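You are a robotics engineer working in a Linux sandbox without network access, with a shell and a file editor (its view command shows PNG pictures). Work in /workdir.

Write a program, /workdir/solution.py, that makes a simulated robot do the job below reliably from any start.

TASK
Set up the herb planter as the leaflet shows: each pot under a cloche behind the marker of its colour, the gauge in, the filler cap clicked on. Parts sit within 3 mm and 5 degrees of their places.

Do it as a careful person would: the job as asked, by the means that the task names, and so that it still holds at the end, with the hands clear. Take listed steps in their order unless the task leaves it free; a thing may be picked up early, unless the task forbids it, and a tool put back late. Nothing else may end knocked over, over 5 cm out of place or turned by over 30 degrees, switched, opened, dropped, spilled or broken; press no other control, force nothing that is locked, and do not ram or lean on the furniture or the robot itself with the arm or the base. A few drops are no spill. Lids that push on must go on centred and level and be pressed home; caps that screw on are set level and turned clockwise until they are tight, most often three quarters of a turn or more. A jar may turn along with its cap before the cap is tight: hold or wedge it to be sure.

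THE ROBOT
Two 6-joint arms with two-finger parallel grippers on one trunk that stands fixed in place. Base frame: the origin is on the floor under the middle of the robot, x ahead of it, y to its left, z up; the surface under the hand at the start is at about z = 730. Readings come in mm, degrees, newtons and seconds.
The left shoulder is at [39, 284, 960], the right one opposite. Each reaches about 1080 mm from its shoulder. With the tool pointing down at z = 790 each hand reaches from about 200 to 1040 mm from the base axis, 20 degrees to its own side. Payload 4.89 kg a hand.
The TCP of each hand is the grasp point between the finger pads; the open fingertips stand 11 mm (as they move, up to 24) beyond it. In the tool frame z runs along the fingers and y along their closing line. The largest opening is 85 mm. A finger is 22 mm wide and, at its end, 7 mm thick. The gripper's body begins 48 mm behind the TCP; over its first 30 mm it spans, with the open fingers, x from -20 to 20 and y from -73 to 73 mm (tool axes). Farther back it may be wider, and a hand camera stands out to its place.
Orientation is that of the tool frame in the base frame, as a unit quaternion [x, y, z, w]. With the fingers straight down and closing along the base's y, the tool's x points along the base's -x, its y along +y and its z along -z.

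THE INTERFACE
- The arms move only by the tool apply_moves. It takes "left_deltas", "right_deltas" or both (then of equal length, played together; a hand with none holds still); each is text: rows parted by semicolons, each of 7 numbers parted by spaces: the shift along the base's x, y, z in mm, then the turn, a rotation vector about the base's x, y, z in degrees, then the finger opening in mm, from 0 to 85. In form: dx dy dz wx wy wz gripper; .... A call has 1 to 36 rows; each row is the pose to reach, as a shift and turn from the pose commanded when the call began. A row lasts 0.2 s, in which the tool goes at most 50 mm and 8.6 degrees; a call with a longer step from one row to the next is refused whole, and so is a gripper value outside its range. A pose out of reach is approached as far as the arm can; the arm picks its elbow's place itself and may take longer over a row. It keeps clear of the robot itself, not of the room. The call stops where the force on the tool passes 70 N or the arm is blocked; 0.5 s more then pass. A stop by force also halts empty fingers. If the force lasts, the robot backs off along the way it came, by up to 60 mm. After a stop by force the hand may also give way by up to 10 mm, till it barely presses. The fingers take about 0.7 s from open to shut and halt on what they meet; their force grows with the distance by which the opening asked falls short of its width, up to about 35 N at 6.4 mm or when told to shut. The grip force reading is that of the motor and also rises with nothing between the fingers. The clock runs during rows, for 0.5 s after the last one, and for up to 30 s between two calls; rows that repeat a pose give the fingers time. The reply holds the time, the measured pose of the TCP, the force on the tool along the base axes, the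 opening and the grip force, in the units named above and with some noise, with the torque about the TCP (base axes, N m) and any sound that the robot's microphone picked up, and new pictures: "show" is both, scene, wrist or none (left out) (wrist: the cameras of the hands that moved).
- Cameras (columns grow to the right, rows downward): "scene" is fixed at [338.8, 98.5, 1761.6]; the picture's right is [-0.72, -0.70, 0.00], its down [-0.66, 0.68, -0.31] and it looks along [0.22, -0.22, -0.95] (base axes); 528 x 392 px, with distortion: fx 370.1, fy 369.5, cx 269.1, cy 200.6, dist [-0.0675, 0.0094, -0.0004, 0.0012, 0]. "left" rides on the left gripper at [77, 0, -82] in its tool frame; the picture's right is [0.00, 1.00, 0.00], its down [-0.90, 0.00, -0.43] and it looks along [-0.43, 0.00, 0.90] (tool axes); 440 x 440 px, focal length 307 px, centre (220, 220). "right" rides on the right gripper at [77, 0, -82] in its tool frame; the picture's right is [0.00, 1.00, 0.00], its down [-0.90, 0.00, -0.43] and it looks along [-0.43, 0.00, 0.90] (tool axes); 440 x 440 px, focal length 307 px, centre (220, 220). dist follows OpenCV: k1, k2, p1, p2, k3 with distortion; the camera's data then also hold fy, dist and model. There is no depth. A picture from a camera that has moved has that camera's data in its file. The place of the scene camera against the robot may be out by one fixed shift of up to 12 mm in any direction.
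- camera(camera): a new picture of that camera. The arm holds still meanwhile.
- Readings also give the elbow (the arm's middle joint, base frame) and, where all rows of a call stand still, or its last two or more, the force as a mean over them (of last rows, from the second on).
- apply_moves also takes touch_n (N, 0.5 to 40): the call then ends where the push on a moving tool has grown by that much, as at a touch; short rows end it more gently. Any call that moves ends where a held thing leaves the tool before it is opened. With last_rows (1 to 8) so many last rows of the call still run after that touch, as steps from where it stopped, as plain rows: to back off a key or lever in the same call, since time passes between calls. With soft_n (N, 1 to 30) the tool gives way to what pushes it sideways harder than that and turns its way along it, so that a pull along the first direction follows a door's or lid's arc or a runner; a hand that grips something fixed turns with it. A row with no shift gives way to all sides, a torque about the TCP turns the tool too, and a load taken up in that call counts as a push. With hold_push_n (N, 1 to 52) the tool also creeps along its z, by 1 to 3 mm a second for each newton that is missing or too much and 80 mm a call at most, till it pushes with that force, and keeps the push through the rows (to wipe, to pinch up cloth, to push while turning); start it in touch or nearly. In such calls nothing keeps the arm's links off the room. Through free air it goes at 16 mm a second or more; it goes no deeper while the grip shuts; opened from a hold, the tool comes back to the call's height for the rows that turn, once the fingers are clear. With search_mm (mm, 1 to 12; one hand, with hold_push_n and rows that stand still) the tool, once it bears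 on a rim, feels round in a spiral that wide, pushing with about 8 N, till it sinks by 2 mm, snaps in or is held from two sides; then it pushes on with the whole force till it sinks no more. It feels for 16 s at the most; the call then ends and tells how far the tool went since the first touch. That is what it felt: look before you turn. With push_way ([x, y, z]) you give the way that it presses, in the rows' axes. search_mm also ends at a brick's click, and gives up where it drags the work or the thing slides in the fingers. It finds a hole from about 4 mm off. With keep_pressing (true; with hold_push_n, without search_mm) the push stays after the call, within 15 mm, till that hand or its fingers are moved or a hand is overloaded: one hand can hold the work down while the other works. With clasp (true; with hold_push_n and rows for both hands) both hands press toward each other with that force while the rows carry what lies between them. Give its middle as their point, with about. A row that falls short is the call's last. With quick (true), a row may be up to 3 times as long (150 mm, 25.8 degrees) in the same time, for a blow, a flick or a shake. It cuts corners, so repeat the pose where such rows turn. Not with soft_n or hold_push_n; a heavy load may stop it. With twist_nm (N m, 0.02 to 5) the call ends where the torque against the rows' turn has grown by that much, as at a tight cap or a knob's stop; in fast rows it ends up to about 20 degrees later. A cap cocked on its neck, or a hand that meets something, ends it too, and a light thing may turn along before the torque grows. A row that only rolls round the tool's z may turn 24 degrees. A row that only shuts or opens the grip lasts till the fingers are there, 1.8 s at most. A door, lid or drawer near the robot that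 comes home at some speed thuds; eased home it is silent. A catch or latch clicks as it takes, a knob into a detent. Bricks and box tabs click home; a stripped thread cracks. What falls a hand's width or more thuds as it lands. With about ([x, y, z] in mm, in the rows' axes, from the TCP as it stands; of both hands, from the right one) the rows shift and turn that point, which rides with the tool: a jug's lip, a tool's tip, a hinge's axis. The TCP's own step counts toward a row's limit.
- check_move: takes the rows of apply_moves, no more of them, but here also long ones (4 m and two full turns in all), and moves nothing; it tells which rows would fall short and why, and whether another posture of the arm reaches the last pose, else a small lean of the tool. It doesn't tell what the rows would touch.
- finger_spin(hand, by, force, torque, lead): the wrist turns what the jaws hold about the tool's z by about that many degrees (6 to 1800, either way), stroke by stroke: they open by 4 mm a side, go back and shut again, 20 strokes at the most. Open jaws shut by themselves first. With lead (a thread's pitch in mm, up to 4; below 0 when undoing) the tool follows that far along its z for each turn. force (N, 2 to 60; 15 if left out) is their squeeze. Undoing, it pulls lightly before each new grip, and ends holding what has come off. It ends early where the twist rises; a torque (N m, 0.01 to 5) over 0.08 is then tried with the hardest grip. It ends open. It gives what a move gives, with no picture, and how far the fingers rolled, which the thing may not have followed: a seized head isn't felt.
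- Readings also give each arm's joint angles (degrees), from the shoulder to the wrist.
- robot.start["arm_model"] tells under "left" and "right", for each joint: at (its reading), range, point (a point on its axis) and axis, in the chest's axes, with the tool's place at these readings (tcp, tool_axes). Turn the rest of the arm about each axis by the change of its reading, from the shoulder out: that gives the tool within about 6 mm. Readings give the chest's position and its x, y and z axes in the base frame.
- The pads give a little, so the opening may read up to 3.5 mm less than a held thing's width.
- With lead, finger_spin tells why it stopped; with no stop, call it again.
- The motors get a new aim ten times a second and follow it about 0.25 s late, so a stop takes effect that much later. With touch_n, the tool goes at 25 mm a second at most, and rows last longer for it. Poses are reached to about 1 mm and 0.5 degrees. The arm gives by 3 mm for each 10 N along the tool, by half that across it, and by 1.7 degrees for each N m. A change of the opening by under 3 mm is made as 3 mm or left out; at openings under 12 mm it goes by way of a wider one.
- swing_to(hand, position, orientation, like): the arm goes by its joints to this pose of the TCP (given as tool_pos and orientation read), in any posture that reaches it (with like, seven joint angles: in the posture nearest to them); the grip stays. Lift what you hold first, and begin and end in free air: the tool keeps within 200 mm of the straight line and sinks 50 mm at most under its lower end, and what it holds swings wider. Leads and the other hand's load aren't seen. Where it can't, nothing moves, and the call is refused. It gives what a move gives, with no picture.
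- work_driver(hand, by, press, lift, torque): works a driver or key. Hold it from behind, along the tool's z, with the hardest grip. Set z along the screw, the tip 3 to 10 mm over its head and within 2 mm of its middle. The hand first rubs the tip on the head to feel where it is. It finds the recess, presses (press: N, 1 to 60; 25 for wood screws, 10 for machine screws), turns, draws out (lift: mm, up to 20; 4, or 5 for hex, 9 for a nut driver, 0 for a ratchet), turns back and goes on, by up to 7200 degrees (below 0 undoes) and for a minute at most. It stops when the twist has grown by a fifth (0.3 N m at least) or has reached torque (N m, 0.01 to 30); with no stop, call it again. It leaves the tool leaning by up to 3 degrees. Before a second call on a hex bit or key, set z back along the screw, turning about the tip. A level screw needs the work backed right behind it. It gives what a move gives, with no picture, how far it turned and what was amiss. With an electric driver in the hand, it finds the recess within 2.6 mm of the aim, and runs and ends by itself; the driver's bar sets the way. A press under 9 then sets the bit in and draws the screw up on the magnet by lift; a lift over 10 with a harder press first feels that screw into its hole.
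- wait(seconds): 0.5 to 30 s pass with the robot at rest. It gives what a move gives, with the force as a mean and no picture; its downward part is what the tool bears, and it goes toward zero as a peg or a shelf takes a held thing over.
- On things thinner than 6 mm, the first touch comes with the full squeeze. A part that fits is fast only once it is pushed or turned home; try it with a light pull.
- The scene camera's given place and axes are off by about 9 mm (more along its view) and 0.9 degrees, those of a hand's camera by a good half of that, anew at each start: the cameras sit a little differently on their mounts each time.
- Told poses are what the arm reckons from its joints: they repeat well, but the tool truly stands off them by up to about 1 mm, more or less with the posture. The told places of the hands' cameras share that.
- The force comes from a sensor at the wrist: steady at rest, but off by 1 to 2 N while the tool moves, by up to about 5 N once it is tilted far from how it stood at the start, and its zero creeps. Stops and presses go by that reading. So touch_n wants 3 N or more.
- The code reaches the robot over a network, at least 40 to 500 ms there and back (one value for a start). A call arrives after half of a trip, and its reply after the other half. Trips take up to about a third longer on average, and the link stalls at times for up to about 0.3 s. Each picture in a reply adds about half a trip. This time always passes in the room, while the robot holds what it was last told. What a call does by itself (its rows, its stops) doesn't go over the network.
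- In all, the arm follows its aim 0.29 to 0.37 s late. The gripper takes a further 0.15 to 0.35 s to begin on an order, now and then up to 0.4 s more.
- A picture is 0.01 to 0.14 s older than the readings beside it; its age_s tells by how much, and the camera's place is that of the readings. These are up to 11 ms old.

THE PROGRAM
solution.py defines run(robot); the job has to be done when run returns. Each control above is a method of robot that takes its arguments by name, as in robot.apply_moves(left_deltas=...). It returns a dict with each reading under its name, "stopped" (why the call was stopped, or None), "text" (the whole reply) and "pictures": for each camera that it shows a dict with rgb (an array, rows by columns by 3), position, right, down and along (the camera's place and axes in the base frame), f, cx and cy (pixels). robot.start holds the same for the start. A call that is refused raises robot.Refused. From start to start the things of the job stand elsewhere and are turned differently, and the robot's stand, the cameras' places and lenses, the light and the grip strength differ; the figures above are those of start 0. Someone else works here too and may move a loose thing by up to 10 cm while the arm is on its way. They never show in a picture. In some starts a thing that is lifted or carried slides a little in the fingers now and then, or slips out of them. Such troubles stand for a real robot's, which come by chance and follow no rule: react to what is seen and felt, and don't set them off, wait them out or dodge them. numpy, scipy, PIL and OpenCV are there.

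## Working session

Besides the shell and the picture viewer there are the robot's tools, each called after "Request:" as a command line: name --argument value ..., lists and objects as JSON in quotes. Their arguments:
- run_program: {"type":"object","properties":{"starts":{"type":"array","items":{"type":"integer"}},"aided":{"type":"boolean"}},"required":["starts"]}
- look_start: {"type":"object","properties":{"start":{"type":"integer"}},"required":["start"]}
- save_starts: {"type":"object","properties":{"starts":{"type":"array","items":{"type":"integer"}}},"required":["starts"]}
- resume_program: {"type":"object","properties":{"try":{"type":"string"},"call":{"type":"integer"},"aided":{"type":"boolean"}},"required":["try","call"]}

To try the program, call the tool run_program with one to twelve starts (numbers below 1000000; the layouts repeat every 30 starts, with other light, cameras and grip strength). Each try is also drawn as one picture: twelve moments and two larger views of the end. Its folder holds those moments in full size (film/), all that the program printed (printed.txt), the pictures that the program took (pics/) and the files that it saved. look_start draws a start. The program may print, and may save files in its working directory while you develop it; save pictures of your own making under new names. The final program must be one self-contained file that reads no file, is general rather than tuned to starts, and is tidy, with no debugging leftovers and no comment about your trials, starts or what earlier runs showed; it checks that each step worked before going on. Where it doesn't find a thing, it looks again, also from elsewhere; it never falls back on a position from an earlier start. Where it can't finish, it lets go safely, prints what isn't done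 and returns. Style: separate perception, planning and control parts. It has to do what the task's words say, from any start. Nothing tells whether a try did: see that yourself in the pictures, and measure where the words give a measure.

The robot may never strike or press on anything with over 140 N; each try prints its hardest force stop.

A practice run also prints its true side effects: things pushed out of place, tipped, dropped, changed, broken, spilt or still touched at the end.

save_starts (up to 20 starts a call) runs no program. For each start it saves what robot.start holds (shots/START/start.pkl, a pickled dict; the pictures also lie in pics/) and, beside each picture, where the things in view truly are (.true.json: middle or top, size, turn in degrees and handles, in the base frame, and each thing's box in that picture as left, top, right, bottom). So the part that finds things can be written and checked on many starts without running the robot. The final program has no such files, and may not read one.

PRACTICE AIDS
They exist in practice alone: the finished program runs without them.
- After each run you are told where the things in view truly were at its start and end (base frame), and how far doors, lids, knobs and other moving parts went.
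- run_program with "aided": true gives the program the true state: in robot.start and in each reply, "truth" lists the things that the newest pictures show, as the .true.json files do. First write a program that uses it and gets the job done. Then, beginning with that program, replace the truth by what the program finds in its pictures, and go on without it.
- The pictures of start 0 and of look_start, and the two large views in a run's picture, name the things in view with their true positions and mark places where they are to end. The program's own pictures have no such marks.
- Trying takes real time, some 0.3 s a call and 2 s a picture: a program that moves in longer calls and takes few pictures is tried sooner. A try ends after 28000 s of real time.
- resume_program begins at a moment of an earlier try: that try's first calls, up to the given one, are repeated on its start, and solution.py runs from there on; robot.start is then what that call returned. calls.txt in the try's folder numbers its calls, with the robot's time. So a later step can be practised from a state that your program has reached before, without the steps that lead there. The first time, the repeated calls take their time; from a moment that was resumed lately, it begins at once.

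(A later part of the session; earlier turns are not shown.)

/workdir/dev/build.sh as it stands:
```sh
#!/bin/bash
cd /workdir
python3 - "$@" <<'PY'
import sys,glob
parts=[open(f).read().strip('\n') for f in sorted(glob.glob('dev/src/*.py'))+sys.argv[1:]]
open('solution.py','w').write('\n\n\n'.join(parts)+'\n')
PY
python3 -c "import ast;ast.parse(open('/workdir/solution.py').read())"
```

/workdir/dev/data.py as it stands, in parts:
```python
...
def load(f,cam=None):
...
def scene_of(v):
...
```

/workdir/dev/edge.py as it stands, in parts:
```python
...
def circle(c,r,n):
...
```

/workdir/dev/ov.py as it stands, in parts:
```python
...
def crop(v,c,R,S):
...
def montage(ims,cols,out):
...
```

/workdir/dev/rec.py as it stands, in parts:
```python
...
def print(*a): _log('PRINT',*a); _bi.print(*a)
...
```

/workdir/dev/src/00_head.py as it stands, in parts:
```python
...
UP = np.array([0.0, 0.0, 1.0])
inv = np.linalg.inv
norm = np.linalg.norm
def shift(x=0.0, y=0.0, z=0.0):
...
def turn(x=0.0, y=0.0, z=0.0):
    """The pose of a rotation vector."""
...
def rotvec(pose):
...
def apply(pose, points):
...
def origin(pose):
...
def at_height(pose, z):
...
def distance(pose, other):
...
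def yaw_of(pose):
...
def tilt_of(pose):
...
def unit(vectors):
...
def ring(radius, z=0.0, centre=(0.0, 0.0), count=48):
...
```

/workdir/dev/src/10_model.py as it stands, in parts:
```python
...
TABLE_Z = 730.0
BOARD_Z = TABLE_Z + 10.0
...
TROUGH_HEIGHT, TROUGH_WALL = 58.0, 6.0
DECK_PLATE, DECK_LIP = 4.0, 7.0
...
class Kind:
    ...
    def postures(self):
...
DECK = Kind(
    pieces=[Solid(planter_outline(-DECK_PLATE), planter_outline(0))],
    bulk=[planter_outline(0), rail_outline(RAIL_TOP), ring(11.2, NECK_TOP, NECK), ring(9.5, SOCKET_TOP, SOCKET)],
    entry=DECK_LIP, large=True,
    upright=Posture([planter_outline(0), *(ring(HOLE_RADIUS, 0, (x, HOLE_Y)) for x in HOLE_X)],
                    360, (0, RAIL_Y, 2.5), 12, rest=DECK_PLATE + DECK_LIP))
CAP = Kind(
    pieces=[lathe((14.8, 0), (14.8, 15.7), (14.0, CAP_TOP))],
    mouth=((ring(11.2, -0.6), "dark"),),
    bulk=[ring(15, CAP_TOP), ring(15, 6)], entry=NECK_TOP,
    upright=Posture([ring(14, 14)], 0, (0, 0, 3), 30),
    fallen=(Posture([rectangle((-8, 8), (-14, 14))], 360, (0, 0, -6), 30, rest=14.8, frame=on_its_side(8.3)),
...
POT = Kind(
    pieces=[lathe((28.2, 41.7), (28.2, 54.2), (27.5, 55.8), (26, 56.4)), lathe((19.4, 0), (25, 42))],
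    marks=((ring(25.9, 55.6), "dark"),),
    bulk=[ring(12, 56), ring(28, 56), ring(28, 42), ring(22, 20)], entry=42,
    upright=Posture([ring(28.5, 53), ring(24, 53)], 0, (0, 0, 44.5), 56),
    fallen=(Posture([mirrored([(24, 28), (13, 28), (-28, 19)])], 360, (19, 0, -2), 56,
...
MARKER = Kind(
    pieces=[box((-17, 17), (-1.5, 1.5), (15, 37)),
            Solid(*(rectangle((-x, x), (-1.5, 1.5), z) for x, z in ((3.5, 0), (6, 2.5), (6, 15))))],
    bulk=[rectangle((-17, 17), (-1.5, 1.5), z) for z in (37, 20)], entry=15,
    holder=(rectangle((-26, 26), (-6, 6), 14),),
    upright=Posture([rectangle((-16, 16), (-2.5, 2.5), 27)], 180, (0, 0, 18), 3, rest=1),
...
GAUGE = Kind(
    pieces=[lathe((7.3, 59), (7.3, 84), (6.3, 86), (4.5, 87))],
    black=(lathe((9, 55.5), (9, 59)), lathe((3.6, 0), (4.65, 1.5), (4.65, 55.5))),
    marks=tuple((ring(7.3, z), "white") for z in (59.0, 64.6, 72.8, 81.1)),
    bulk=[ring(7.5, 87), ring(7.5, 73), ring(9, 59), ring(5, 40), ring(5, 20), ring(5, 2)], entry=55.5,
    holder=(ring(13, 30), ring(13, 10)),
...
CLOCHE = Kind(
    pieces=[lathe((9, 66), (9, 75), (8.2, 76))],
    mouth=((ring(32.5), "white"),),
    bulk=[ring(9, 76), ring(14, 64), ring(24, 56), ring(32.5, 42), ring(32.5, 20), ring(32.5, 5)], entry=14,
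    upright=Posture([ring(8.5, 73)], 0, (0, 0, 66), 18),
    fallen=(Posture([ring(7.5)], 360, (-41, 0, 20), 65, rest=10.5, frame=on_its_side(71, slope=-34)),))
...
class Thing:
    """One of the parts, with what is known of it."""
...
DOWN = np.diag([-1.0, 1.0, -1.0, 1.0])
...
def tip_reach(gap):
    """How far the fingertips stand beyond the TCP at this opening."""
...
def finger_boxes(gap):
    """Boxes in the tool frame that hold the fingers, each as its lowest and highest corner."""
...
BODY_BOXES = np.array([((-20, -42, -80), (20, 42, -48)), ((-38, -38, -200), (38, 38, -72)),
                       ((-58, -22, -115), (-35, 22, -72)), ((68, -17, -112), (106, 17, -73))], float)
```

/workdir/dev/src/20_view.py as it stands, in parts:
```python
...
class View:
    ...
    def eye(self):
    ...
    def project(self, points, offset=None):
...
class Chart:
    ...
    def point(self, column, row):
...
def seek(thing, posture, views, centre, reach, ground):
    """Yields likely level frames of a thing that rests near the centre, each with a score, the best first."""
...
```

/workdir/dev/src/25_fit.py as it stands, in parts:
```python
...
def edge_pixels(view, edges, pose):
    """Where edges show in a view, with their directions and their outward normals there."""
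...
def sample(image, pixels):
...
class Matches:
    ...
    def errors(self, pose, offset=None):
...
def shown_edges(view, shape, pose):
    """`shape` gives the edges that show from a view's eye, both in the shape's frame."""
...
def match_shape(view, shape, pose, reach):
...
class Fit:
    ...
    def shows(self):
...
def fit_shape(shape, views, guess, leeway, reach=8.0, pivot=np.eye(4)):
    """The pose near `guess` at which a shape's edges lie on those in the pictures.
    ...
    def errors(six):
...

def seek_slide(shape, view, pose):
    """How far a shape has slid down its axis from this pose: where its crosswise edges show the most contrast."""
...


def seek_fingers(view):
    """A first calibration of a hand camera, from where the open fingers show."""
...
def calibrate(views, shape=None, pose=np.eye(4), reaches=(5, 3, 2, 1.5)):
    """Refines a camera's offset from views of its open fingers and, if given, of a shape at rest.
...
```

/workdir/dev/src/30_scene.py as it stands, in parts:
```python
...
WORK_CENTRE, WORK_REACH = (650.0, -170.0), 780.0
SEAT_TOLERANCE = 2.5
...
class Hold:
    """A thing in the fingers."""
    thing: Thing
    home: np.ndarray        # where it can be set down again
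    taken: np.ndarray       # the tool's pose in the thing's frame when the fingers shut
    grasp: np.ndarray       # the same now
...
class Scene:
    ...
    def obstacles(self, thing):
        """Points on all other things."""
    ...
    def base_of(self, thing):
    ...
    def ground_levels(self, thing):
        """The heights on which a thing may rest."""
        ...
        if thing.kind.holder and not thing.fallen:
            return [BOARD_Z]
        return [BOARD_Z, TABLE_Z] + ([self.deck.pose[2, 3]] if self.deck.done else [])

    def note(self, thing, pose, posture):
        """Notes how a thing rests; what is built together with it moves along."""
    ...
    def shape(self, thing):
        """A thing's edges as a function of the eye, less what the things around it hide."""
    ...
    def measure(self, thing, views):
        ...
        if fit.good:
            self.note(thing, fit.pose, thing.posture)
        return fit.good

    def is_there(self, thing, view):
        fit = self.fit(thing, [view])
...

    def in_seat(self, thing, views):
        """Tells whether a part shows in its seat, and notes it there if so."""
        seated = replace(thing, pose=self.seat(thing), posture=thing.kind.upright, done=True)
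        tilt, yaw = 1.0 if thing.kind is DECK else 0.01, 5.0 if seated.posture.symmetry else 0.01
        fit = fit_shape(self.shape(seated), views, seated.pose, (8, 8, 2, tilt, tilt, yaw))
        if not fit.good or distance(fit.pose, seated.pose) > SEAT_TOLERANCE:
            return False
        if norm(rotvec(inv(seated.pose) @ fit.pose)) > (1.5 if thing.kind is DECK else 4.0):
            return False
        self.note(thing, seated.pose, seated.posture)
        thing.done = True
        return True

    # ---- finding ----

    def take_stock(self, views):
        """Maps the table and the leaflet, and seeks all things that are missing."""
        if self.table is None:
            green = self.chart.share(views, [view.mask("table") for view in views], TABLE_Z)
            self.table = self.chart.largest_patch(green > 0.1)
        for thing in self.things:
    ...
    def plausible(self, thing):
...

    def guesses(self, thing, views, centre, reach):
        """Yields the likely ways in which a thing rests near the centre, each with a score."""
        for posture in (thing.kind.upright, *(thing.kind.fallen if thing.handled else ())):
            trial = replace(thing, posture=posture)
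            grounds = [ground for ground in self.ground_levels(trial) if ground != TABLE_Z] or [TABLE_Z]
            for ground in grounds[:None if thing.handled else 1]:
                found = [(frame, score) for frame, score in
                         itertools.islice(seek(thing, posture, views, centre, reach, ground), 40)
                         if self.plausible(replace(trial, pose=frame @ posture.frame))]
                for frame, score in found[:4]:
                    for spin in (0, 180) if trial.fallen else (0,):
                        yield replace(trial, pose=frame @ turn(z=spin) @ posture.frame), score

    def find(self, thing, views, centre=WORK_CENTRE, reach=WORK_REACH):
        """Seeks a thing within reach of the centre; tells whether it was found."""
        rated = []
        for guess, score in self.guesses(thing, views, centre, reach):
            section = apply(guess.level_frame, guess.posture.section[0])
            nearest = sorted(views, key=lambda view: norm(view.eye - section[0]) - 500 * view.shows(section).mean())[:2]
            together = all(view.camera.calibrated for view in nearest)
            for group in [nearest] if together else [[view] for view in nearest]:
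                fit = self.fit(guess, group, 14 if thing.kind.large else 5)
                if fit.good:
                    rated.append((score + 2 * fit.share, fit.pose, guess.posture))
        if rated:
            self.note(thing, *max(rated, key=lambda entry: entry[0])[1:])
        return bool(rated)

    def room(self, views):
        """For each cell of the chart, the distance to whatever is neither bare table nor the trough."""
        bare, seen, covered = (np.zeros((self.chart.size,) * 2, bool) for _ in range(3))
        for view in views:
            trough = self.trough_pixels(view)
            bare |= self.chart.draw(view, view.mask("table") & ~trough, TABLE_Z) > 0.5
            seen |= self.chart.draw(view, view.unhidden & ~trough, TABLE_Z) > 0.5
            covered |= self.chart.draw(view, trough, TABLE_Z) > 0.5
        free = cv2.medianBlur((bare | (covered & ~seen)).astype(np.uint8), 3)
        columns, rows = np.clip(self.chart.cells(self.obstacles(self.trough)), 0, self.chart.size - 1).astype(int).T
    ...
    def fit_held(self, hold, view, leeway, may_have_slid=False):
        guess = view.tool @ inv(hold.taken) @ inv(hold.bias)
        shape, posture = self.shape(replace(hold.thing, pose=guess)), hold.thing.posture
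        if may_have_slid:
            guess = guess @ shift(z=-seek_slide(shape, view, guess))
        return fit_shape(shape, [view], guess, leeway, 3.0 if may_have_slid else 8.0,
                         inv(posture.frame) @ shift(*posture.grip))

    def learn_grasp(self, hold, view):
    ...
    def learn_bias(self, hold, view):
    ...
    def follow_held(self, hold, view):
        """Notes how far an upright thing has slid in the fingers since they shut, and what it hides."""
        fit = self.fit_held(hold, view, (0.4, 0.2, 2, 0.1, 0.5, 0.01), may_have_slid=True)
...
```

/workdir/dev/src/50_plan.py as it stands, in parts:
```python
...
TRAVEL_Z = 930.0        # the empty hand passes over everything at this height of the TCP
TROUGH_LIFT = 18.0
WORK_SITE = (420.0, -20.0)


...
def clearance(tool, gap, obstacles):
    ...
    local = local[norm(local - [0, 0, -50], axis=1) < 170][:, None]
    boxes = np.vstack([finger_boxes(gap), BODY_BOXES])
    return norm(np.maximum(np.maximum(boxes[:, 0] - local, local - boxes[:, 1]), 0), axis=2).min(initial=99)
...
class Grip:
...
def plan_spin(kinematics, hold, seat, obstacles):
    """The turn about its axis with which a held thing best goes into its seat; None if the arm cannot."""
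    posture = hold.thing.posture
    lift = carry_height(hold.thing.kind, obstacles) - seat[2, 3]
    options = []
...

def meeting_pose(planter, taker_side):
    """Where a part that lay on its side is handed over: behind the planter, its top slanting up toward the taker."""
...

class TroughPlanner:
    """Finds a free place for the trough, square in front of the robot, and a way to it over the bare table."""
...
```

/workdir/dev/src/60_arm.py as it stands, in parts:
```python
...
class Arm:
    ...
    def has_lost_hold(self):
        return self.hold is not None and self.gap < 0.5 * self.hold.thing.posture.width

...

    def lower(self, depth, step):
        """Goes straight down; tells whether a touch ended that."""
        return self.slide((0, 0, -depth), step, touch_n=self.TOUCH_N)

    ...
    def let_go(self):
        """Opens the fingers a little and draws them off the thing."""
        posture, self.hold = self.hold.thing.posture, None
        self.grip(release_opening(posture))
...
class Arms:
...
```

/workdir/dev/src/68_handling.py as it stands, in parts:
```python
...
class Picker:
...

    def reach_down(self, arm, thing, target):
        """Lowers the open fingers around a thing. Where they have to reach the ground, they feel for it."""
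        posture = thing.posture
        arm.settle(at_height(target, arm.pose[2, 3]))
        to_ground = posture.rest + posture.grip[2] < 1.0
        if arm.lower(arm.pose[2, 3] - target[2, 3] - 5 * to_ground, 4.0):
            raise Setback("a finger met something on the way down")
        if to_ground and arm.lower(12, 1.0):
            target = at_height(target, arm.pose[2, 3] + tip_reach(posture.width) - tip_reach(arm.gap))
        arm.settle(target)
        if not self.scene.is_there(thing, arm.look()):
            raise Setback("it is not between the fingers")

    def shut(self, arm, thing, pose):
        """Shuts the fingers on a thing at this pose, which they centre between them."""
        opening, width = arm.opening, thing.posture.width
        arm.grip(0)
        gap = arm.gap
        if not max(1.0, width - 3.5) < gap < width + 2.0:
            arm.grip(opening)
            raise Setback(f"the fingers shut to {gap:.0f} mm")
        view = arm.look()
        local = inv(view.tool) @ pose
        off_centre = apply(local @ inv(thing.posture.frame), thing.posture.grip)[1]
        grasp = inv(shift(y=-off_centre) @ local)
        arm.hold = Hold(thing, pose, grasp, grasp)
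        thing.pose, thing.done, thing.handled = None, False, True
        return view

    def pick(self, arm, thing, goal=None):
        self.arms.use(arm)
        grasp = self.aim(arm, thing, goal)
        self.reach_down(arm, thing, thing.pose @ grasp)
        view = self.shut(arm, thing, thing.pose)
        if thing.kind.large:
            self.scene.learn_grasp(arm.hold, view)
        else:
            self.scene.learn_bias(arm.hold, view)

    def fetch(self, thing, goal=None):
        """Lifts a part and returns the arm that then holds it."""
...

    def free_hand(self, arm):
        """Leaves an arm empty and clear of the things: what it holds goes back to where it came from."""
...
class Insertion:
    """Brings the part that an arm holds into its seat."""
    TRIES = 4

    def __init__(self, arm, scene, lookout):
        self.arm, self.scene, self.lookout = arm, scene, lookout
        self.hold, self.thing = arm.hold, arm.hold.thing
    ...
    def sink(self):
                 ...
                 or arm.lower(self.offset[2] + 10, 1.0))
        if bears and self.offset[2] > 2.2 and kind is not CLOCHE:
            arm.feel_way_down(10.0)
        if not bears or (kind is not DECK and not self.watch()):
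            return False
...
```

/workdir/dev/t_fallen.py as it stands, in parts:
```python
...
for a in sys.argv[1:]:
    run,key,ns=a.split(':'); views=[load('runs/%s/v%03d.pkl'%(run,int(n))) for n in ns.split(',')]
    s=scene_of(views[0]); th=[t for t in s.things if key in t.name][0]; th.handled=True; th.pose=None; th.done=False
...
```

```bash
cd /workdir && cat > dev/sub.py <<'EOF'
def sub(path, old, new):
    if not path.startswith('dev/'):
        import glob; path=glob.glob('/workdir/dev/src/%s*'%path)[0]
    s=open(path).read()
    assert s.count(old)==1, (path, s.count(old), old)
    open(path,'w').write(s.replace(old,new))
def between(path, start, end, new):
    import glob; path=glob.glob('/workdir/dev/src/%s*'%path)[0]
    s=open(path).read(); assert s.count(start)==1,(start,s.count(start)); i=s.index(start); j=s.index(end,i) if end else len(s)
    open(path,'w').write(s[:i]+new+s[j:])
EOF
python - <<'EOF'
import sys; sys.path.insert(0,'dev')
from sub import *
between('30','    def guesses(','    def room(','''    def guesses(self, thing, views, centre, reach):
        """Yields the likely ways in which a thing rests near the centre, each with a score."""
        for posture in thing.kind.postures[:None if thing.handled else 1]:
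            trial = replace(thing, posture=posture)
            for ground in self.ground_levels(trial)[:None if thing.handled else 1]:
                found = [(replace(trial, pose=frame @ posture.frame), score)
                         for frame, score in itertools.islice(seek(thing, posture, views, centre, reach, ground), 40)]
                yield from [entry for entry in found if self.plausible(entry[0])][:4]

    def headings(self, thing, views):
        """The two ways to turn a lying thing in which the most of its edges show."""
        def matched(trial):
            matches = [match_shape(view, self.shape(trial), trial.pose, 3) for view in views]
            return sum((abs(match.errors(trial.pose)) < 2.0).sum() for match in matches)

        trials = [replace(thing, pose=thing.level_frame @ turn(z=spin) @ thing.posture.frame)
                  for spin in range(0, 360, 6)]
        best = max(trials, key=matched)
        return [best, trials[trials.index(best) - len(trials) // 2]]

    def find(self, thing, views, centre=WORK_CENTRE, reach=WORK_REACH):
        """Seeks a thing within reach of the centre; tells whether it was found."""
        rated = []
        for guess, score in self.guesses(thing, views, centre, reach):
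            section = apply(guess.level_frame, guess.posture.section[0])
            nearest = sorted(views, key=lambda view: norm(view.eye - section[0]) - 500 * view.shows(section).mean())[:2]
            together = all(view.camera.calibrated for view in nearest)
            for trial in self.headings(guess, nearest) if guess.fallen and guess.posture.symmetry else [guess]:
                for group in [nearest] if together else [[view] for view in nearest]:
                    fit = self.fit(trial, group, 14 if thing.kind.large else 5)
                    if fit.good:
                        rated.append((score + 2 * fit.share + 0.3 * np.log(fit.count), fit.pose, guess.posture))
        if rated:
            self.note(thing, *max(rated, key=lambda entry: entry[0])[1:])
        return bool(rated)

''')
EOF
dev/build.sh; A=016_start8; B=016_start3; python dev/t_fallen.py $A:cap:34,35 $A:gauge:43,44 "$A:red pot:52,53" "$A:blue pot:79,80" "$A:yellow pot:70,71" "$A:cloche 1:61,62" $B:cap:80,81 $B:gauge:89,90 "$B:red pot:98,99" "$B:cloche 1:107,108" "$B:cloche 1:109,110" $A:gauge:45,46
```

```text
016_start8:cap:34,35 1.3s 8 {0: '0.93/152', 1: '0.44/72', 2: '0.97/249'} p 2 [ 0.4 -1.   0.1] tilt 180/180
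016_start8:gauge:43,44 1.9s 10 {0: '0.26/28', 1: '0.81/244'} p 1 [ 0.  -1.  -0.3] tilt 86/86
016_start8:red pot:52,53 3.2s 17 {0: '0.21/67', 1: '0.99/371', 2: '0.26/72'} p 1 [ 0.8 -0.9  0.4] tilt 78/78
016_start8:blue pot:79,80 3.5s 18 {0: '0.17/53', 1: '0.99/371', 2: '0.26/74'} p 1 [ 0.1 -0.   0.4] tilt 78/78
016_start8:yellow pot:70,71 2.1s 10 {0: '0.11/34', 1: '0.20/77', 2: '1.00/285'} p 2 [ 0.3 -0.7  0.4] tilt 180/180
016_start8:cloche 1:61,62 1.4s 6 {0: '0.14/14', 1: '0.58/217'} p 1 [ 0.4 -0.5 -0. ] tilt 124/124
016_start3:cap:80,81 1.3s 8 {0: '0.88/145', 1: '0.43/90', 2: '0.93/239'} p 2 [ 0.4 -0.2  0.1] tilt 180/180
016_start3:gauge:89,90 1.5s 8 {0: '0.31/31', 1: '0.85/256'} p 1 [-0.4 -1.  -0.3] tilt 86/86
016_start3:red pot:98,99 3.2s 17 {0: '0.18/60', 1: '0.98/366', 2: '0.29/84'} p 1 [-0.4 -0.4  0.4] tilt 78/78
016_start3:cloche 1:107,108 2.3s 10 {0: '0.24/24', 1: '0.75/279'} p 1 [-0.4 -1.3 -0. ] tilt 124/124
016_start3:cloche 1:109,110 1.6s 6 {0: '0.17/17', 1: '0.71/263'} p 1 [-0.1 -0.9 -0. ] tilt 124/124
016_start8:gauge:45,46 1.8s 6 {0: '0.17/32', 1: '0.77/232'} p 1 [ 0.2 -0.7 -0.3] tilt 86/86
```

View /tmp/a.png

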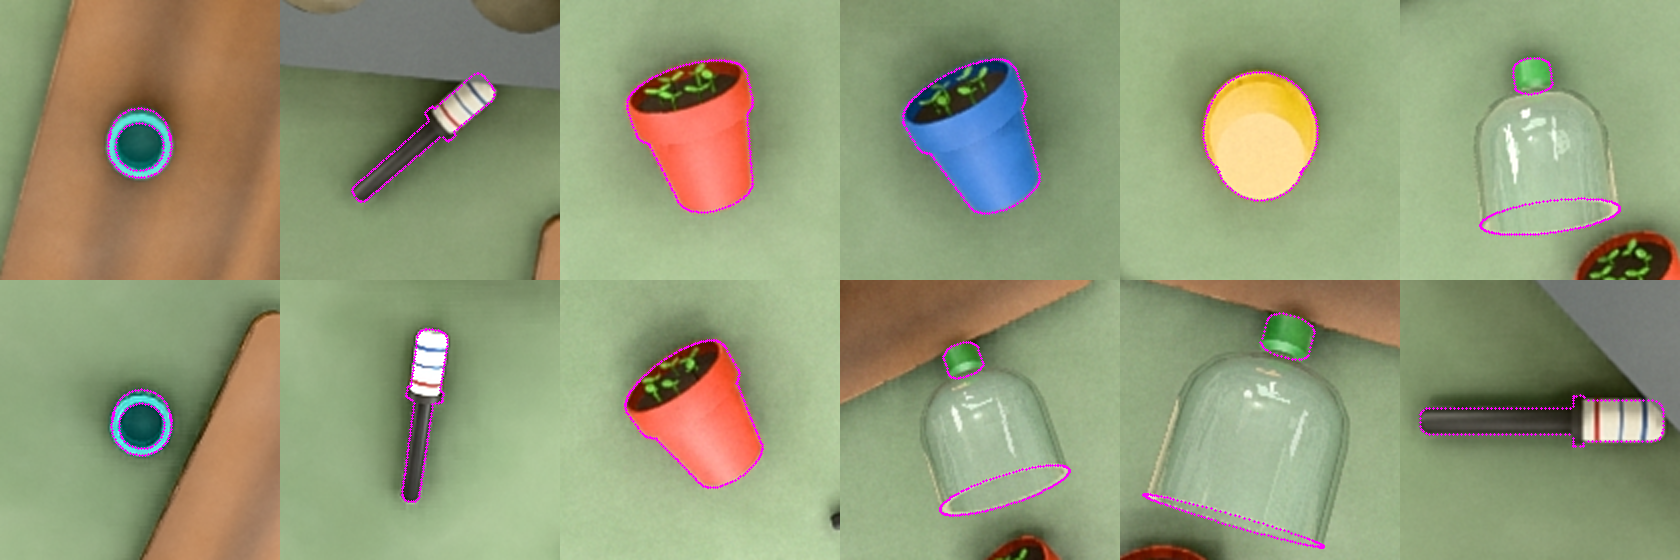

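```bash
cd /workdir && cat > /tmp/t.py <<'EOF'
import sys; sys.path.insert(0,'/workdir/dev')
from ov import *
ims=[]
for run,ns in (('016_start8',(61,62)),('016_start8',(63,64)),('016_start3',(107,108)),('016_start3',(109,110))):
    views=[load('runs/%s/v%03d.pkl'%(run,n)) for n in ns]
    s=scene_of(views[0]); th=s.cloches[0]; th.handled=True; th.pose=None; th.done=False
    c=np.array([t for t in views[0].truth if t['name']=='cloche' and t['tilt']>20][0]['centre'])
    CLOCHE.mouth=((ring(32.5),'white'),)
    s.find(th,views,c,150); out=[]
    for r,z,cue in ((32,0,'white'),(32.5,0,'white'),(33,0,'white'),(33,0.5,'white'),(33.5,0,'white'),(32.5,0,'red'),(33,0,'red'),(32.5,0,'rgb')):
        CLOCHE.mouth=((ring(r,z),cue),)
        out.append('%.2f'%s.fit(th,views,5).share)
    print(out)
    CLOCHE.mouth=((ring(32.5),'white'),)
    for v in views:
        m=match_shape(v,s.shape(th),th.pose,1.5); e=m.errors(th.pose)
        img,x0,y0=crop(v,v.project(c.astype(float)),70,3)
        for p,ee in zip(m.pixels,e): cv2.circle(img,(int((p[0]-x0+.5)*3),int((p[1]-y0+.5)*3)),1,(0,0,255) if abs(ee)<1 else (255,0,0),-1)
        ims.append(img)
montage(ims,4,'/tmp/a.png')
EOF
python /tmp/t.py
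```

```text
['0.63', '0.58', '0.57', '0.57', '0.57', '0.34', '0.30', '0.74']
['0.80', '0.80', '0.76', '0.74', '0.71', '0.33', '0.32', '0.86']
['0.81', '0.75', '0.72', '0.69', '0.72', '0.40', '0.38', '0.77']
['0.73', '0.71', '0.68', '0.66', '0.65', '0.35', '0.36', '0.80']
```

View /tmp/a.png

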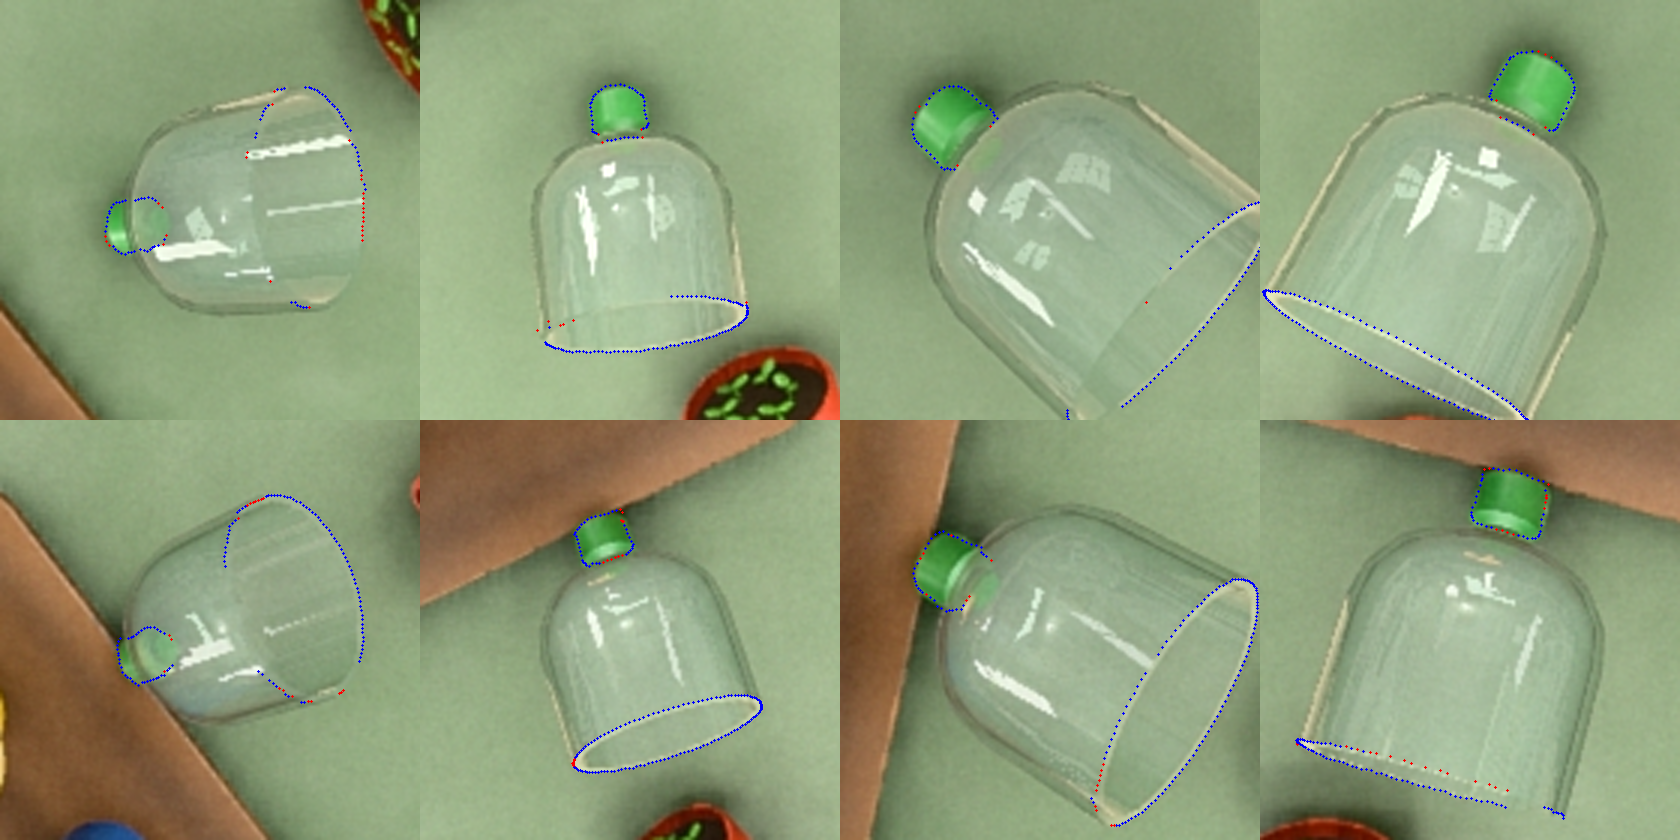

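```bash
cd /workdir && python - <<'EOF'
import sys; sys.path.insert(0,'dev')
from sub import *
sub('10','mouth=((ring(32.5), "white"),),','mouth=((ring(32.4), "rgb"),),')
# ---- slide direction
between('25','def seek_slide(','def seek_fingers(','''def seek_slide(shape, view, pose, way):
    """The pose to which a shape has slid this way: where its crosswise edges show the most contrast."""
    slides = np.arange(-3.0, 20.0, 0.5)
    score = np.zeros(len(slides))
    for edges in shown_edges(view, shape, pose):
        normals = edge_pixels(view, edges, pose)[2]
        track = view.project(apply(pose, edges.points + slides[:, None, None] * way))
        crosswise = (unit(track[-1] - track[0]) * normals).sum(1) ** 2
        inside, outside = (sample(view.cue(edges.cue), track + side * normals) for side in (-1.5, 1.5))
        contrast = norm(inside - outside, axis=2) if edges.cue == "rgb" else np.maximum(inside - outside, 0)
        score += np.sqrt(contrast) @ crosswise
    return pose @ shift(*(way * slides[(score * (1 - 0.01 * abs(slides))).argmax()]))


''')
sub('30','''    thing: Thing
    home: np.ndarray        # where''','''    thing: Thing
    posture: Posture        # the one whose grip the fingers have
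    home: np.ndarray        # where''')
sub('30','''        shape, posture = self.shape(replace(hold.thing, pose=guess)), hold.thing.posture
        if may_have_slid:
            guess = guess @ shift(z=-seek_slide(shape, view, guess))
        return fit_shape(shape, [view], guess, leeway, 3.0 if may_have_slid else 8.0,
                         inv(posture.frame) @ shift(*posture.grip))
''','''        shape = self.shape(replace(hold.thing, pose=guess, posture=hold.posture))
        pivot = inv(hold.posture.frame) @ shift(*hold.posture.grip)
        if may_have_slid:
            guess = seek_slide(shape, view, guess, -pivot[:3, 2])
        return fit_shape(shape, [view], guess, leeway, 3.0 if may_have_slid else 8.0, pivot)
''')
sub('30','"""Notes how far an upright thing has slid','"""Notes how far a thing has slid')
sub('30','''            return [BOARD_Z]
        return [BOARD_Z, TABLE_Z] +''','''            return [BOARD_Z]
        if thing.kind is DECK:
            return [BOARD_Z, TABLE_Z + TROUGH_HEIGHT - DECK_LIP]
        return [BOARD_Z, TABLE_Z] +''')
sub('30','''            self.note(thing, fit.pose, thing.posture)
        return fit.good
''','''            self.note(thing, fit.pose, thing.posture)
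        glimpsed = thing.done and fit.share > 0.35 and fit.count >= 25 and distance(fit.pose, thing.pose) < 2.0
        return fit.good or glimpsed
''')
between('30','    def in_seat(','    # ---- finding','''    def in_seat(self, thing, views):
        """Tells whether a part shows in its seat, and notes it there if so."""
        seat, upright = self.seat(thing), thing.kind.upright
        shape = self.shape(replace(thing, pose=seat, posture=upright, done=True))
        if thing.kind is DECK:
            # Only in the trough does the deck lie level at this height, even if it has pushed the trough along.
            fit = fit_shape(shape, views, seat, (8, 8, 2, 1, 1, 5), 14)
            seat = shift(*fit.pose[:2, 3], seat[2, 3]) @ turn(z=yaw_of(fit.pose))
        else:
            height, yaw = 2.0 if len(views) > 1 else 0.01, 5.0 if upright.symmetry else 0.01
            fit = fit_shape(shape, views, seat, (8, 8, height, 0.01, 0.01, yaw))
        angle = norm(rotvec(inv(seat) @ fit.pose))
        if not fit.good or distance(fit.pose, seat) > SEAT_TOLERANCE or angle > (1.2 if thing.kind is DECK else 4.0):
            return False
        self.base_of(thing).pose = seat @ inv(thing.place)
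        self.note(thing, seat, upright)
        thing.done = True
        return True

''')
# ---- planning
sub('50','''    posture = hold.thing.posture
    lift = carry_height(hold''','''    posture = hold.posture
    lift = carry_height(hold''')
between('50','def meeting_pose(','class TroughPlanner','''def resting_pose(posture, grasp, point):
    """The pose at which a hand that points down sets a part onto the table at this point."""
    pose = shift(*point) @ DOWN @ inv(grasp)
    return shift(z=TABLE_Z + posture.rest - (pose @ inv(posture.frame))[2, 3]) @ pose


def crossing_grips(hold, posture):
    """The grips in this posture with which a second hand stays clear of the one that holds a part."""
    points = apply(hold.grasp, hand_points(hold.posture.width))
    grips = [Grip(spin, grasp_pose(posture, flip, 0), posture.width + 12)
             for spin in range(0, 360, hold.thing.kind.upright.symmetry or 90) for flip in (0, 180)]
    return [grip for grip in grips if clearance(turn(z=grip.spin) @ grip.grasp, grip.opening, points) > 1.5]


def plan_meeting(giver, taker, hold, posture, planter, obstacles):
    """The pose of a held part and the grip for handing it over: the tools make a V over a bare spot. Or None."""
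    spots = [np.r_[planter[:2, 3] + offset, TRAVEL_Z]
             for offset in itertools.product((130, 170, 210), (-120, -60, 0, 60, 120))]
    spot = max(spots, key=lambda spot: min(90, norm((obstacles - spot)[:, :2], axis=1).min()) - 0.05 * abs(spot[1]))
    options = []
    for grip, heading in itertools.product(crossing_grips(hold, posture), (0, -20, 20, -40, 40)):
        giving, taking = hold.grasp, turn(z=grip.spin) @ grip.grasp
        apart = apply(turn(z=heading), unit(giver.base - taker.base))
        axes = unit(np.array([-giving[:3, 2] - taking[:3, 2], taking[:3, 2] - giving[:3, 2]]))
        pose = np.eye(4)
        pose[:3, :3] = Rotation.align_vectors([UP, apart], axes)[0].as_matrix()
        pose[:3, 3] = spot - apply(pose, origin(giving))
        postures = [arm.solve(pose @ grasp @ shift(z=-back))
                    for arm, grasp in ((giver, giving), (taker, taking)) for back in (0, HAND_OVER_WAY)]
        if all(angles is not None for angles in postures):
            options.append((abs(heading) + 0.2 * max(abs(angles[5]) for angles in postures), pose, grip))
    return min(options, key=lambda option: option[0])[1:] if options else None


''')
sub('50','''TROUGH_LIFT = 18.0
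''','''TROUGH_LIFT = 18.0
HAND_OVER_WAY = 70.0    # how far the hands go along their fingers to meet and to part
''')
sub('10','''((68, -17, -112), (106, 17, -73))], float)''','''((68, -17, -112), (106, 17, -73))], float)


def hand_boxes(gap):
    return np.vstack([finger_boxes(gap), BODY_BOXES])


def hand_points(gap):
    """Points all through the hand, in the tool frame."""
    return np.vstack([list(itertools.product(*(np.linspace(low, high, int((high - low) / 6) + 2)
                                               for low, high in corners.T))) for corners in hand_boxes(gap)])''')
sub('50','boxes = np.vstack([finger_boxes(gap), BODY_BOXES])','boxes = hand_boxes(gap)')
# ---- arm
sub('60','self.gap < 0.5 * self.hold.thing.posture.width','self.gap < 0.5 * self.hold.posture.width')
sub('60','''    def lower(self, depth, step):
        """Goes straight down; tells whether a touch ended that."""
        return self.slide((0, 0, -depth), step, touch_n=self.TOUCH_N)''','''    def lower(self, depth, step, force=TOUCH_N):
        """Goes straight down; tells whether a touch ended that."""
        return self.slide((0, 0, -depth), step, touch_n=force)''')
sub('60','posture, self.hold = self.hold.thing.posture, None','posture, self.hold = self.hold.posture, None')
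# ---- handling
between('68','    def reach_down(','    def free_hand(','''    def reach_down(self, arm, thing, target):
        """Lowers the open fingers around a thing. Where they have to reach the ground, they feel for it."""
        posture = thing.posture
        arm.settle(at_height(target, arm.pose[2, 3]))
        to_ground = posture.rest + posture.grip[2] < 2.5
        if arm.lower(arm.pose[2, 3] - target[2, 3] - 8 * to_ground, 4.0):
            raise Setback("a finger met something on the way down")
        if to_ground and arm.lower(16, 1.0):
            closing = tip_reach(posture.width) - tip_reach(arm.gap)
            target = at_height(target, arm.pose[2, 3] + closing + posture.rest + posture.grip[2])
        arm.settle(target)
        if not self.scene.is_there(thing, arm.look()):
            raise Setback("it is not between the fingers")

    def shut(self, arm, thing, posture, pose):
        """Shuts the fingers on a thing at this pose, which they centre between them."""
        opening = arm.opening
        arm.grip(0)
        gap = arm.gap
        if not max(1.0, posture.width - 3.5) < gap < posture.width + 2.0:
            arm.grip(opening)
            raise Setback(f"the fingers shut to {gap:.0f} mm")
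        local = inv(arm.pose) @ pose
        off_centre = apply(local @ inv(posture.frame), posture.grip)[1]
        grasp = inv(shift(y=-off_centre) @ local)
        arm.hold = Hold(thing, posture, pose, grasp, grasp)
        thing.pose, thing.done, thing.handled = None, False, True

    def pick(self, arm, thing, goal=None):
        self.arms.use(arm)
        grasp = self.aim(arm, thing, goal)
        self.reach_down(arm, thing, thing.pose @ grasp)
        self.shut(arm, thing, thing.posture, thing.pose)
        if thing.kind.large:
            self.scene.learn_grasp(arm.hold, arm.look())
        else:
            self.scene.learn_bias(arm.hold, arm.look())

    def fetch(self, thing, goal=None):
        """Lifts a part and returns the arm that then holds it."""
        arm = self.choose_arm(thing, goal)
        self.lookout.calibrate(arm)
        if thing.kind is DECK and not thing.handled:
            self.lookout.measure_trough(self.arms.use(arm))
        self.pick(arm, thing, goal)
        arm.slide(34 * UP, 5.0)
        postures = thing.kind.postures
        for posture in postures[:postures.index(thing.posture)][::-1]:
            arm = self.hand_over(arm, posture)
        return arm

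    def hand_over(self, giver, posture):
        """Has the other hand take a fallen part by the grip of this posture; returns that hand's arm."""
        scene, taker, hold = self.scene, self.arms.other(giver), giver.hold
        meeting = plan_meeting(giver.kinematics, taker.kinematics, hold, posture, scene.trough.pose,
                               scene.obstacles(hold.thing))
        if meeting is None:
            raise Setback("the hands cannot meet")
        pose, grip = meeting
        giver.travel(pose @ hold.grasp, step=30.0)
        scene.follow_held(hold, giver.look())
        pose = giver.held_pose @ turn(z=grip.spin)
        target = pose @ grip.grasp
        taker.opening = grip.opening
        taker.travel(target @ shift(z=-HAND_OVER_WAY))
        taker.settle(target @ shift(z=-HAND_OVER_WAY))
        try:
            if taker.slide(HAND_OVER_WAY * target[:3, 2], 3.0, touch_n=taker.TOUCH_N):
                raise Setback("a finger of the other hand met something")
            taker.settle(target)
            self.shut(taker, hold.thing, posture, pose)
        except Setback:
            taker.slide(-HAND_OVER_WAY * target[:3, 2])
            taker.park()
            raise
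        taker.hold.home = resting_pose(posture, grip.grasp, origin(pose))
        giver.hold = None
        giver.grip(release_opening(hold.posture))
        giver.slide(-HAND_OVER_WAY * giver.pose[:3, 2], 6.0)
        self.arms.use(taker)
        scene.learn_grasp(taker.hold, taker.look())
        return taker

''')
sub('68','''        if bears and self.offset[2] > 2.2 and kind is not CLOCHE:
            arm.feel_way_down(10.0)
''','''        if bears and 2.2 < self.offset[2] < kind.entry - 1.5:
            arm.lower(self.offset[2] + 3, 1.0, self.PUSH_N)
        elif bears and self.offset[2] > 2.2 and kind is not CLOCHE:
            arm.feel_way_down(self.PUSH_N)
''')
sub('68','''    TRIES = 4

''','''    TRIES = 4
    PUSH_N = 10.0

''')
EOF
dev/build.sh; cat > /tmp/t.py <<'EOF'
import sys,time; sys.path.insert(0,'/workdir/dev')
from data import *
st=pickle.load(open(sorted(glob.glob('/workdir/shots/*/start.pkl'))[0],'rb'))
K={s:Kinematics(st,s) for s in ('left','right')}
for name,kind in (('cap',CAP),('pot',POT),('marker',MARKER),('gauge',GAUGE),('cloche',CLOCHE)):
  for i in range(len(kind.fallen),0,-1):
    p,q=kind.postures[i],kind.postures[i-1]
    for flip in (0,180):
      for lean in (0,-14,-28,14):
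        g=grasp_pose(p,flip,lean); h=Hold(Thing(name,kind,'red'),p,np.eye(4),g,g)
        pts=apply(h.grasp, hand_points(p.width))
        cl=[round(clearance(turn(z=sp)@grasp_pose(q,f,0),q.width+12,pts),1) for sp in (0,90,180,270) for f in (0,180)]
        res=[]
        for side,o in (('left','right'),('right','left')):
          for x in (420,550):
            m=plan_meeting(K[side],K[o],h,q,shift(x,-20,730),np.array([[x+55,y,800] for y in range(-165,125,10)]))
            res.append('--' if m is None else '%d/%d'%(tilt_of(m[0]@g@DOWN),K[side].solve(m[0]@g)[5]))
        print(name,i,flip,lean,[float(c) for c in cl],res)
EOF
python /tmp/t.py
```

```text
cap 2 0 0 [10.0, 10.0, 0.0, 0.0, 10.0, 10.0, 0.0, 0.0] ['45/19', '45/15', '45/13', '45/11']
cap 2 0 -14 [6.5, 6.5, 0.0, 0.0, 6.5, 6.5, 0.0, 0.0] ['45/19', '45/15', '45/13', '45/11']
cap 2 0 -28 [1.1, 1.1, 0.0, 0.0, 1.1, 1.1, 0.0, 0.0] ['--', '--', '--', '--']
cap 2 0 14 [6.5, 6.5, 0.0, 0.0, 6.5, 6.5, 0.0, 0.0] ['45/19', '45/15', '45/13', '45/11']
cap 2 180 0 [10.0, 10.0, 0.0, 0.0, 10.0, 10.0, 0.0, 0.0] ['45/19', '45/15', '45/13', '45/11']
cap 2 180 -14 [6.5, 6.5, 0.0, 0.0, 6.5, 6.5, 0.0, 0.0] ['45/19', '45/15', '45/13', '45/11']
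cap 2 180 -28 [1.1, 1.1, 0.0, 0.0, 1.1, 1.1, 0.0, 0.0] ['--', '--', '--', '--']
cap 2 180 14 [6.5, 6.5, 0.0, 0.0, 6.5, 6.5, 0.0, 0.0] ['45/19', '45/15', '45/13', '45/11']
cap 1 0 0 [4.0, 4.0, 0.0, 0.0, 4.0, 4.0, 0.0, 0.0] ['45/-70', '45/-74', '45/-76', '45/-78']
cap 1 0 -14 [4.0, 4.0, 0.0, 0.0, 4.0, 4.0, 0.0, 0.0] ['52/-71', '52/-74', '52/-77', '52/-79']
cap 1 0 -28 [4.0, 4.0, 0.0, 0.0, 4.0, 4.0, 0.0, 0.0] ['59/-70', '59/-74', '59/-78', '59/-80']
cap 1 0 14 [0.0, 0.0, 0.0, 0.0, 0.0, 0.0, 0.0, 0.0] ['--', '--', '--', '--']
cap 1 180 0 [4.0, 4.0, 0.0, 0.0, 4.0, 4.0, 0.0, 0.0] ['45/109', '45/105', '45/103', '45/101']
cap 1 180 -14 [0.0, 0.0, 0.0, 0.0, 0.0, 0.0, 0.0, 0.0] ['--', '--', '--', '--']
cap 1 180 -28 [0.0, 0.0, 0.0, 0.0, 0.0, 0.0, 0.0, 0.0] ['--', '--', '--', '--']
cap 1 180 14 [4.0, 4.0, 0.0, 0.0, 4.0, 4.0, 0.0, 0.0] ['51/108', '51/105', '51/102', '51/100']
pot 2 0 0 [13.5, 13.5, 0.0, 0.0, 13.5, 13.5, 0.0, 0.0] ['50/18', '50/15', '50/12', '50/10']
pot 2 0 -14 [13.3, 13.3, 0.0, 0.0, 13.3, 13.3, 0.0, 0.0] ['50/21', '50/18', '50/15', '50/13']
pot 2 0 -28 [9.3, 9.3, 0.0, 0.0, 9.3, 9.3, 0.0, 0.0] ['50/24', '50/21', '50/18', '50/16']
pot 2 0 14 [13.3, 13.3, 0.0, 0.0, 13.3, 13.3, 0.0, 0.0] ['50/16', '50/12', '50/10', '50/7']
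pot 2 180 0 [13.5, 13.5, 0.0, 0.0, 13.5, 13.5, 0.0, 0.0] ['50/18', '50/15', '50/12', '50/10']
pot 2 180 -14 [13.3, 13.3, 0.0, 0.0, 13.3, 13.3, 0.0, 0.0] ['50/21', '50/18', '50/15', '50/13']
pot 2 180 -28 [9.3, 9.3, 0.0, 0.0, 9.3, 9.3, 0.0, 0.0] ['50/24', '50/21', '50/18', '50/16']
pot 2 180 14 [13.3, 13.3, 0.0, 0.0, 13.3, 13.3, 0.0, 0.0] ['50/16', '50/12', '50/10', '50/7']
pot 1 0 0 [0.0, 0.0, 0.0, 0.0, 0.0, 0.0, 0.0, 0.0] ['--', '--', '--', '--']
pot 1 0 -14 [5.2, 5.2, 0.0, 0.0, 5.2, 5.2, 0.0, 0.0] ['45/-70', '45/-74', '46/-76', '46/-78']
pot 1 0 -28 [10.3, 10.3, 0.0, 0.0, 10.3, 10.3, 0.0, 0.0] ['53/-71', '53/-74', '52/-77', '52/-79']
pot 1 0 14 [0.0, 0.0, 0.0, 0.0, 0.0, 0.0, 0.0, 0.0] ['--', '--', '--', '--']
pot 1 180 0 [0.0, 0.0, 0.0, 0.0, 0.0, 0.0, 0.0, 0.0] ['--', '--', '--', '--']
pot 1 180 -14 [0.0, 0.0, 0.0, 0.0, 0.0, 0.0, 0.0, 0.0] ['--', '--', '--', '--']
pot 1 180 -28 [0.0, 0.0, 0.0, 0.0, 0.0, 0.0, 0.0, 0.0] ['--', '--', '--', '--']
pot 1 180 14 [5.2, 5.2, 0.0, 0.0, 5.2, 5.2, 0.0, 0.0] ['46/109', '46/105', '46/103', '46/101']
marker 1 0 0 [6.0, 6.0, 0.0, 0.0, 6.0, 6.0, 0.0, 0.0] ['45/-70', '45/-74', '45/-76', '45/-78']
marker 1 0 -14 [6.0, 6.0, 0.0, 0.0, 6.0, 6.0, 0.0, 0.0] ['52/-71', '52/-74', '52/-77', '52/-79']
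marker 1 0 -28 [6.0, 6.0, 0.0, 0.0, 6.0, 6.0, 0.0, 0.0] ['59/-70', '59/-74', '59/-78', '59/-80']
marker 1 0 14 [0.0, 0.0, 0.0, 0.0, 0.0, 0.0, 0.0, 0.0] ['--', '--', '--', '--']
marker 1 180 0 [6.0, 6.0, 0.0, 0.0, 6.0, 6.0, 0.0, 0.0] ['45/109', '45/105', '45/103', '45/101']
marker 1 180 -14 [0.0, 0.0, 0.0, 0.0, 0.0, 0.0, 0.0, 0.0] ['--', '--', '--', '--']
marker 1 180 -28 [0.0, 0.0, 0.0, 0.0, 0.0, 0.0, 0.0, 0.0] ['--', '--', '--', '--']
marker 1 180 14 [6.0, 6.0, 0.0, 0.0, 6.0, 6.0, 0.0, 0.0] ['51/108', '51/105', '51/102', '51/100']
gauge 1 0 0 [9.9, 9.9, 15.7, 15.7, 9.9, 9.9, 15.7, 15.7] ['42/-70', '42/-74', '42/-75', '42/-78']
gauge 1 0 -14 [18.1, 18.1, 15.9, 15.9, 18.1, 18.1, 15.9, 15.9] ['49/-71', '49/-74', '49/-76', '49/-79']
gauge 1 0 -28 [18.0, 18.0, 15.3, 15.3, 18.0, 18.0, 15.3, 15.3] ['56/-70', '56/-74', '56/-77', '56/-80']
gauge 1 0 14 [3.8, 3.8, 12.2, 12.2, 3.8, 3.8, 12.2, 12.2] ['35/-69', '35/-73', '35/-74', '35/-77']
gauge 1 180 0 [9.9, 9.9, 15.7, 9.9, 9.9, 9.9, 9.9, 15.7] ['42/109', '42/105', '42/104', '42/101']
gauge 1 180 -14 [0.0, 0.0, 0.0, 0.0, 0.0, 0.0, 0.0, 0.0] ['--', '--', '--', '--']
gauge 1 180 -28 [0.0, 0.0, 0.0, 0.0, 0.0, 0.0, 0.0, 0.0] ['--', '--', '--', '--']
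gauge 1 180 14 [18.1, 18.1, 15.9, 15.9, 18.1, 18.1, 15.9, 15.9] ['49/108', '49/105', '49/103', '49/100']
cloche 1 0 0 [41.1, 41.1, 33.4, 33.4, 41.1, 41.1, 33.4, 33.4] ['62/-70', '62/-73', '62/-78', '62/-80']
cloche 1 0 -14 [41.4, 41.4, 35.2, 35.2, 41.4, 41.4, 35.2, 35.2] ['69/-67', '69/-71', '69/-78', '69/-80']
cloche 1 0 -28 [42.6, 42.6, 37.6, 37.6, 42.6, 42.6, 37.6, 37.6] ['75/-61', '75/-66', '75/-76', '75/-78']
cloche 1 0 14 [41.3, 41.3, 34.3, 34.3, 41.3, 41.3, 34.3, 34.3] ['54/-70', '54/-74', '54/-77', '54/-79']
cloche 1 180 0 [41.1, 41.1, 33.4, 33.4, 41.1, 41.1, 33.4, 33.4] ['62/109', '62/106', '62/101', '62/99']
cloche 1 180 -14 [41.3, 41.3, 34.3, 34.3, 41.3, 41.3, 34.3, 34.3] ['54/109', '54/105', '54/102', '54/100']
cloche 1 180 -28 [36.3, 36.3, 35.8, 35.8, 36.3, 36.3, 35.8, 35.8] ['47/109', '47/105', '48/103', '48/100']
cloche 1 180 14 [41.4, 41.4, 35.2, 35.2, 41.4, 41.4, 35.2, 35.2] ['68/112', '68/108', '68/101', '68/99']
```

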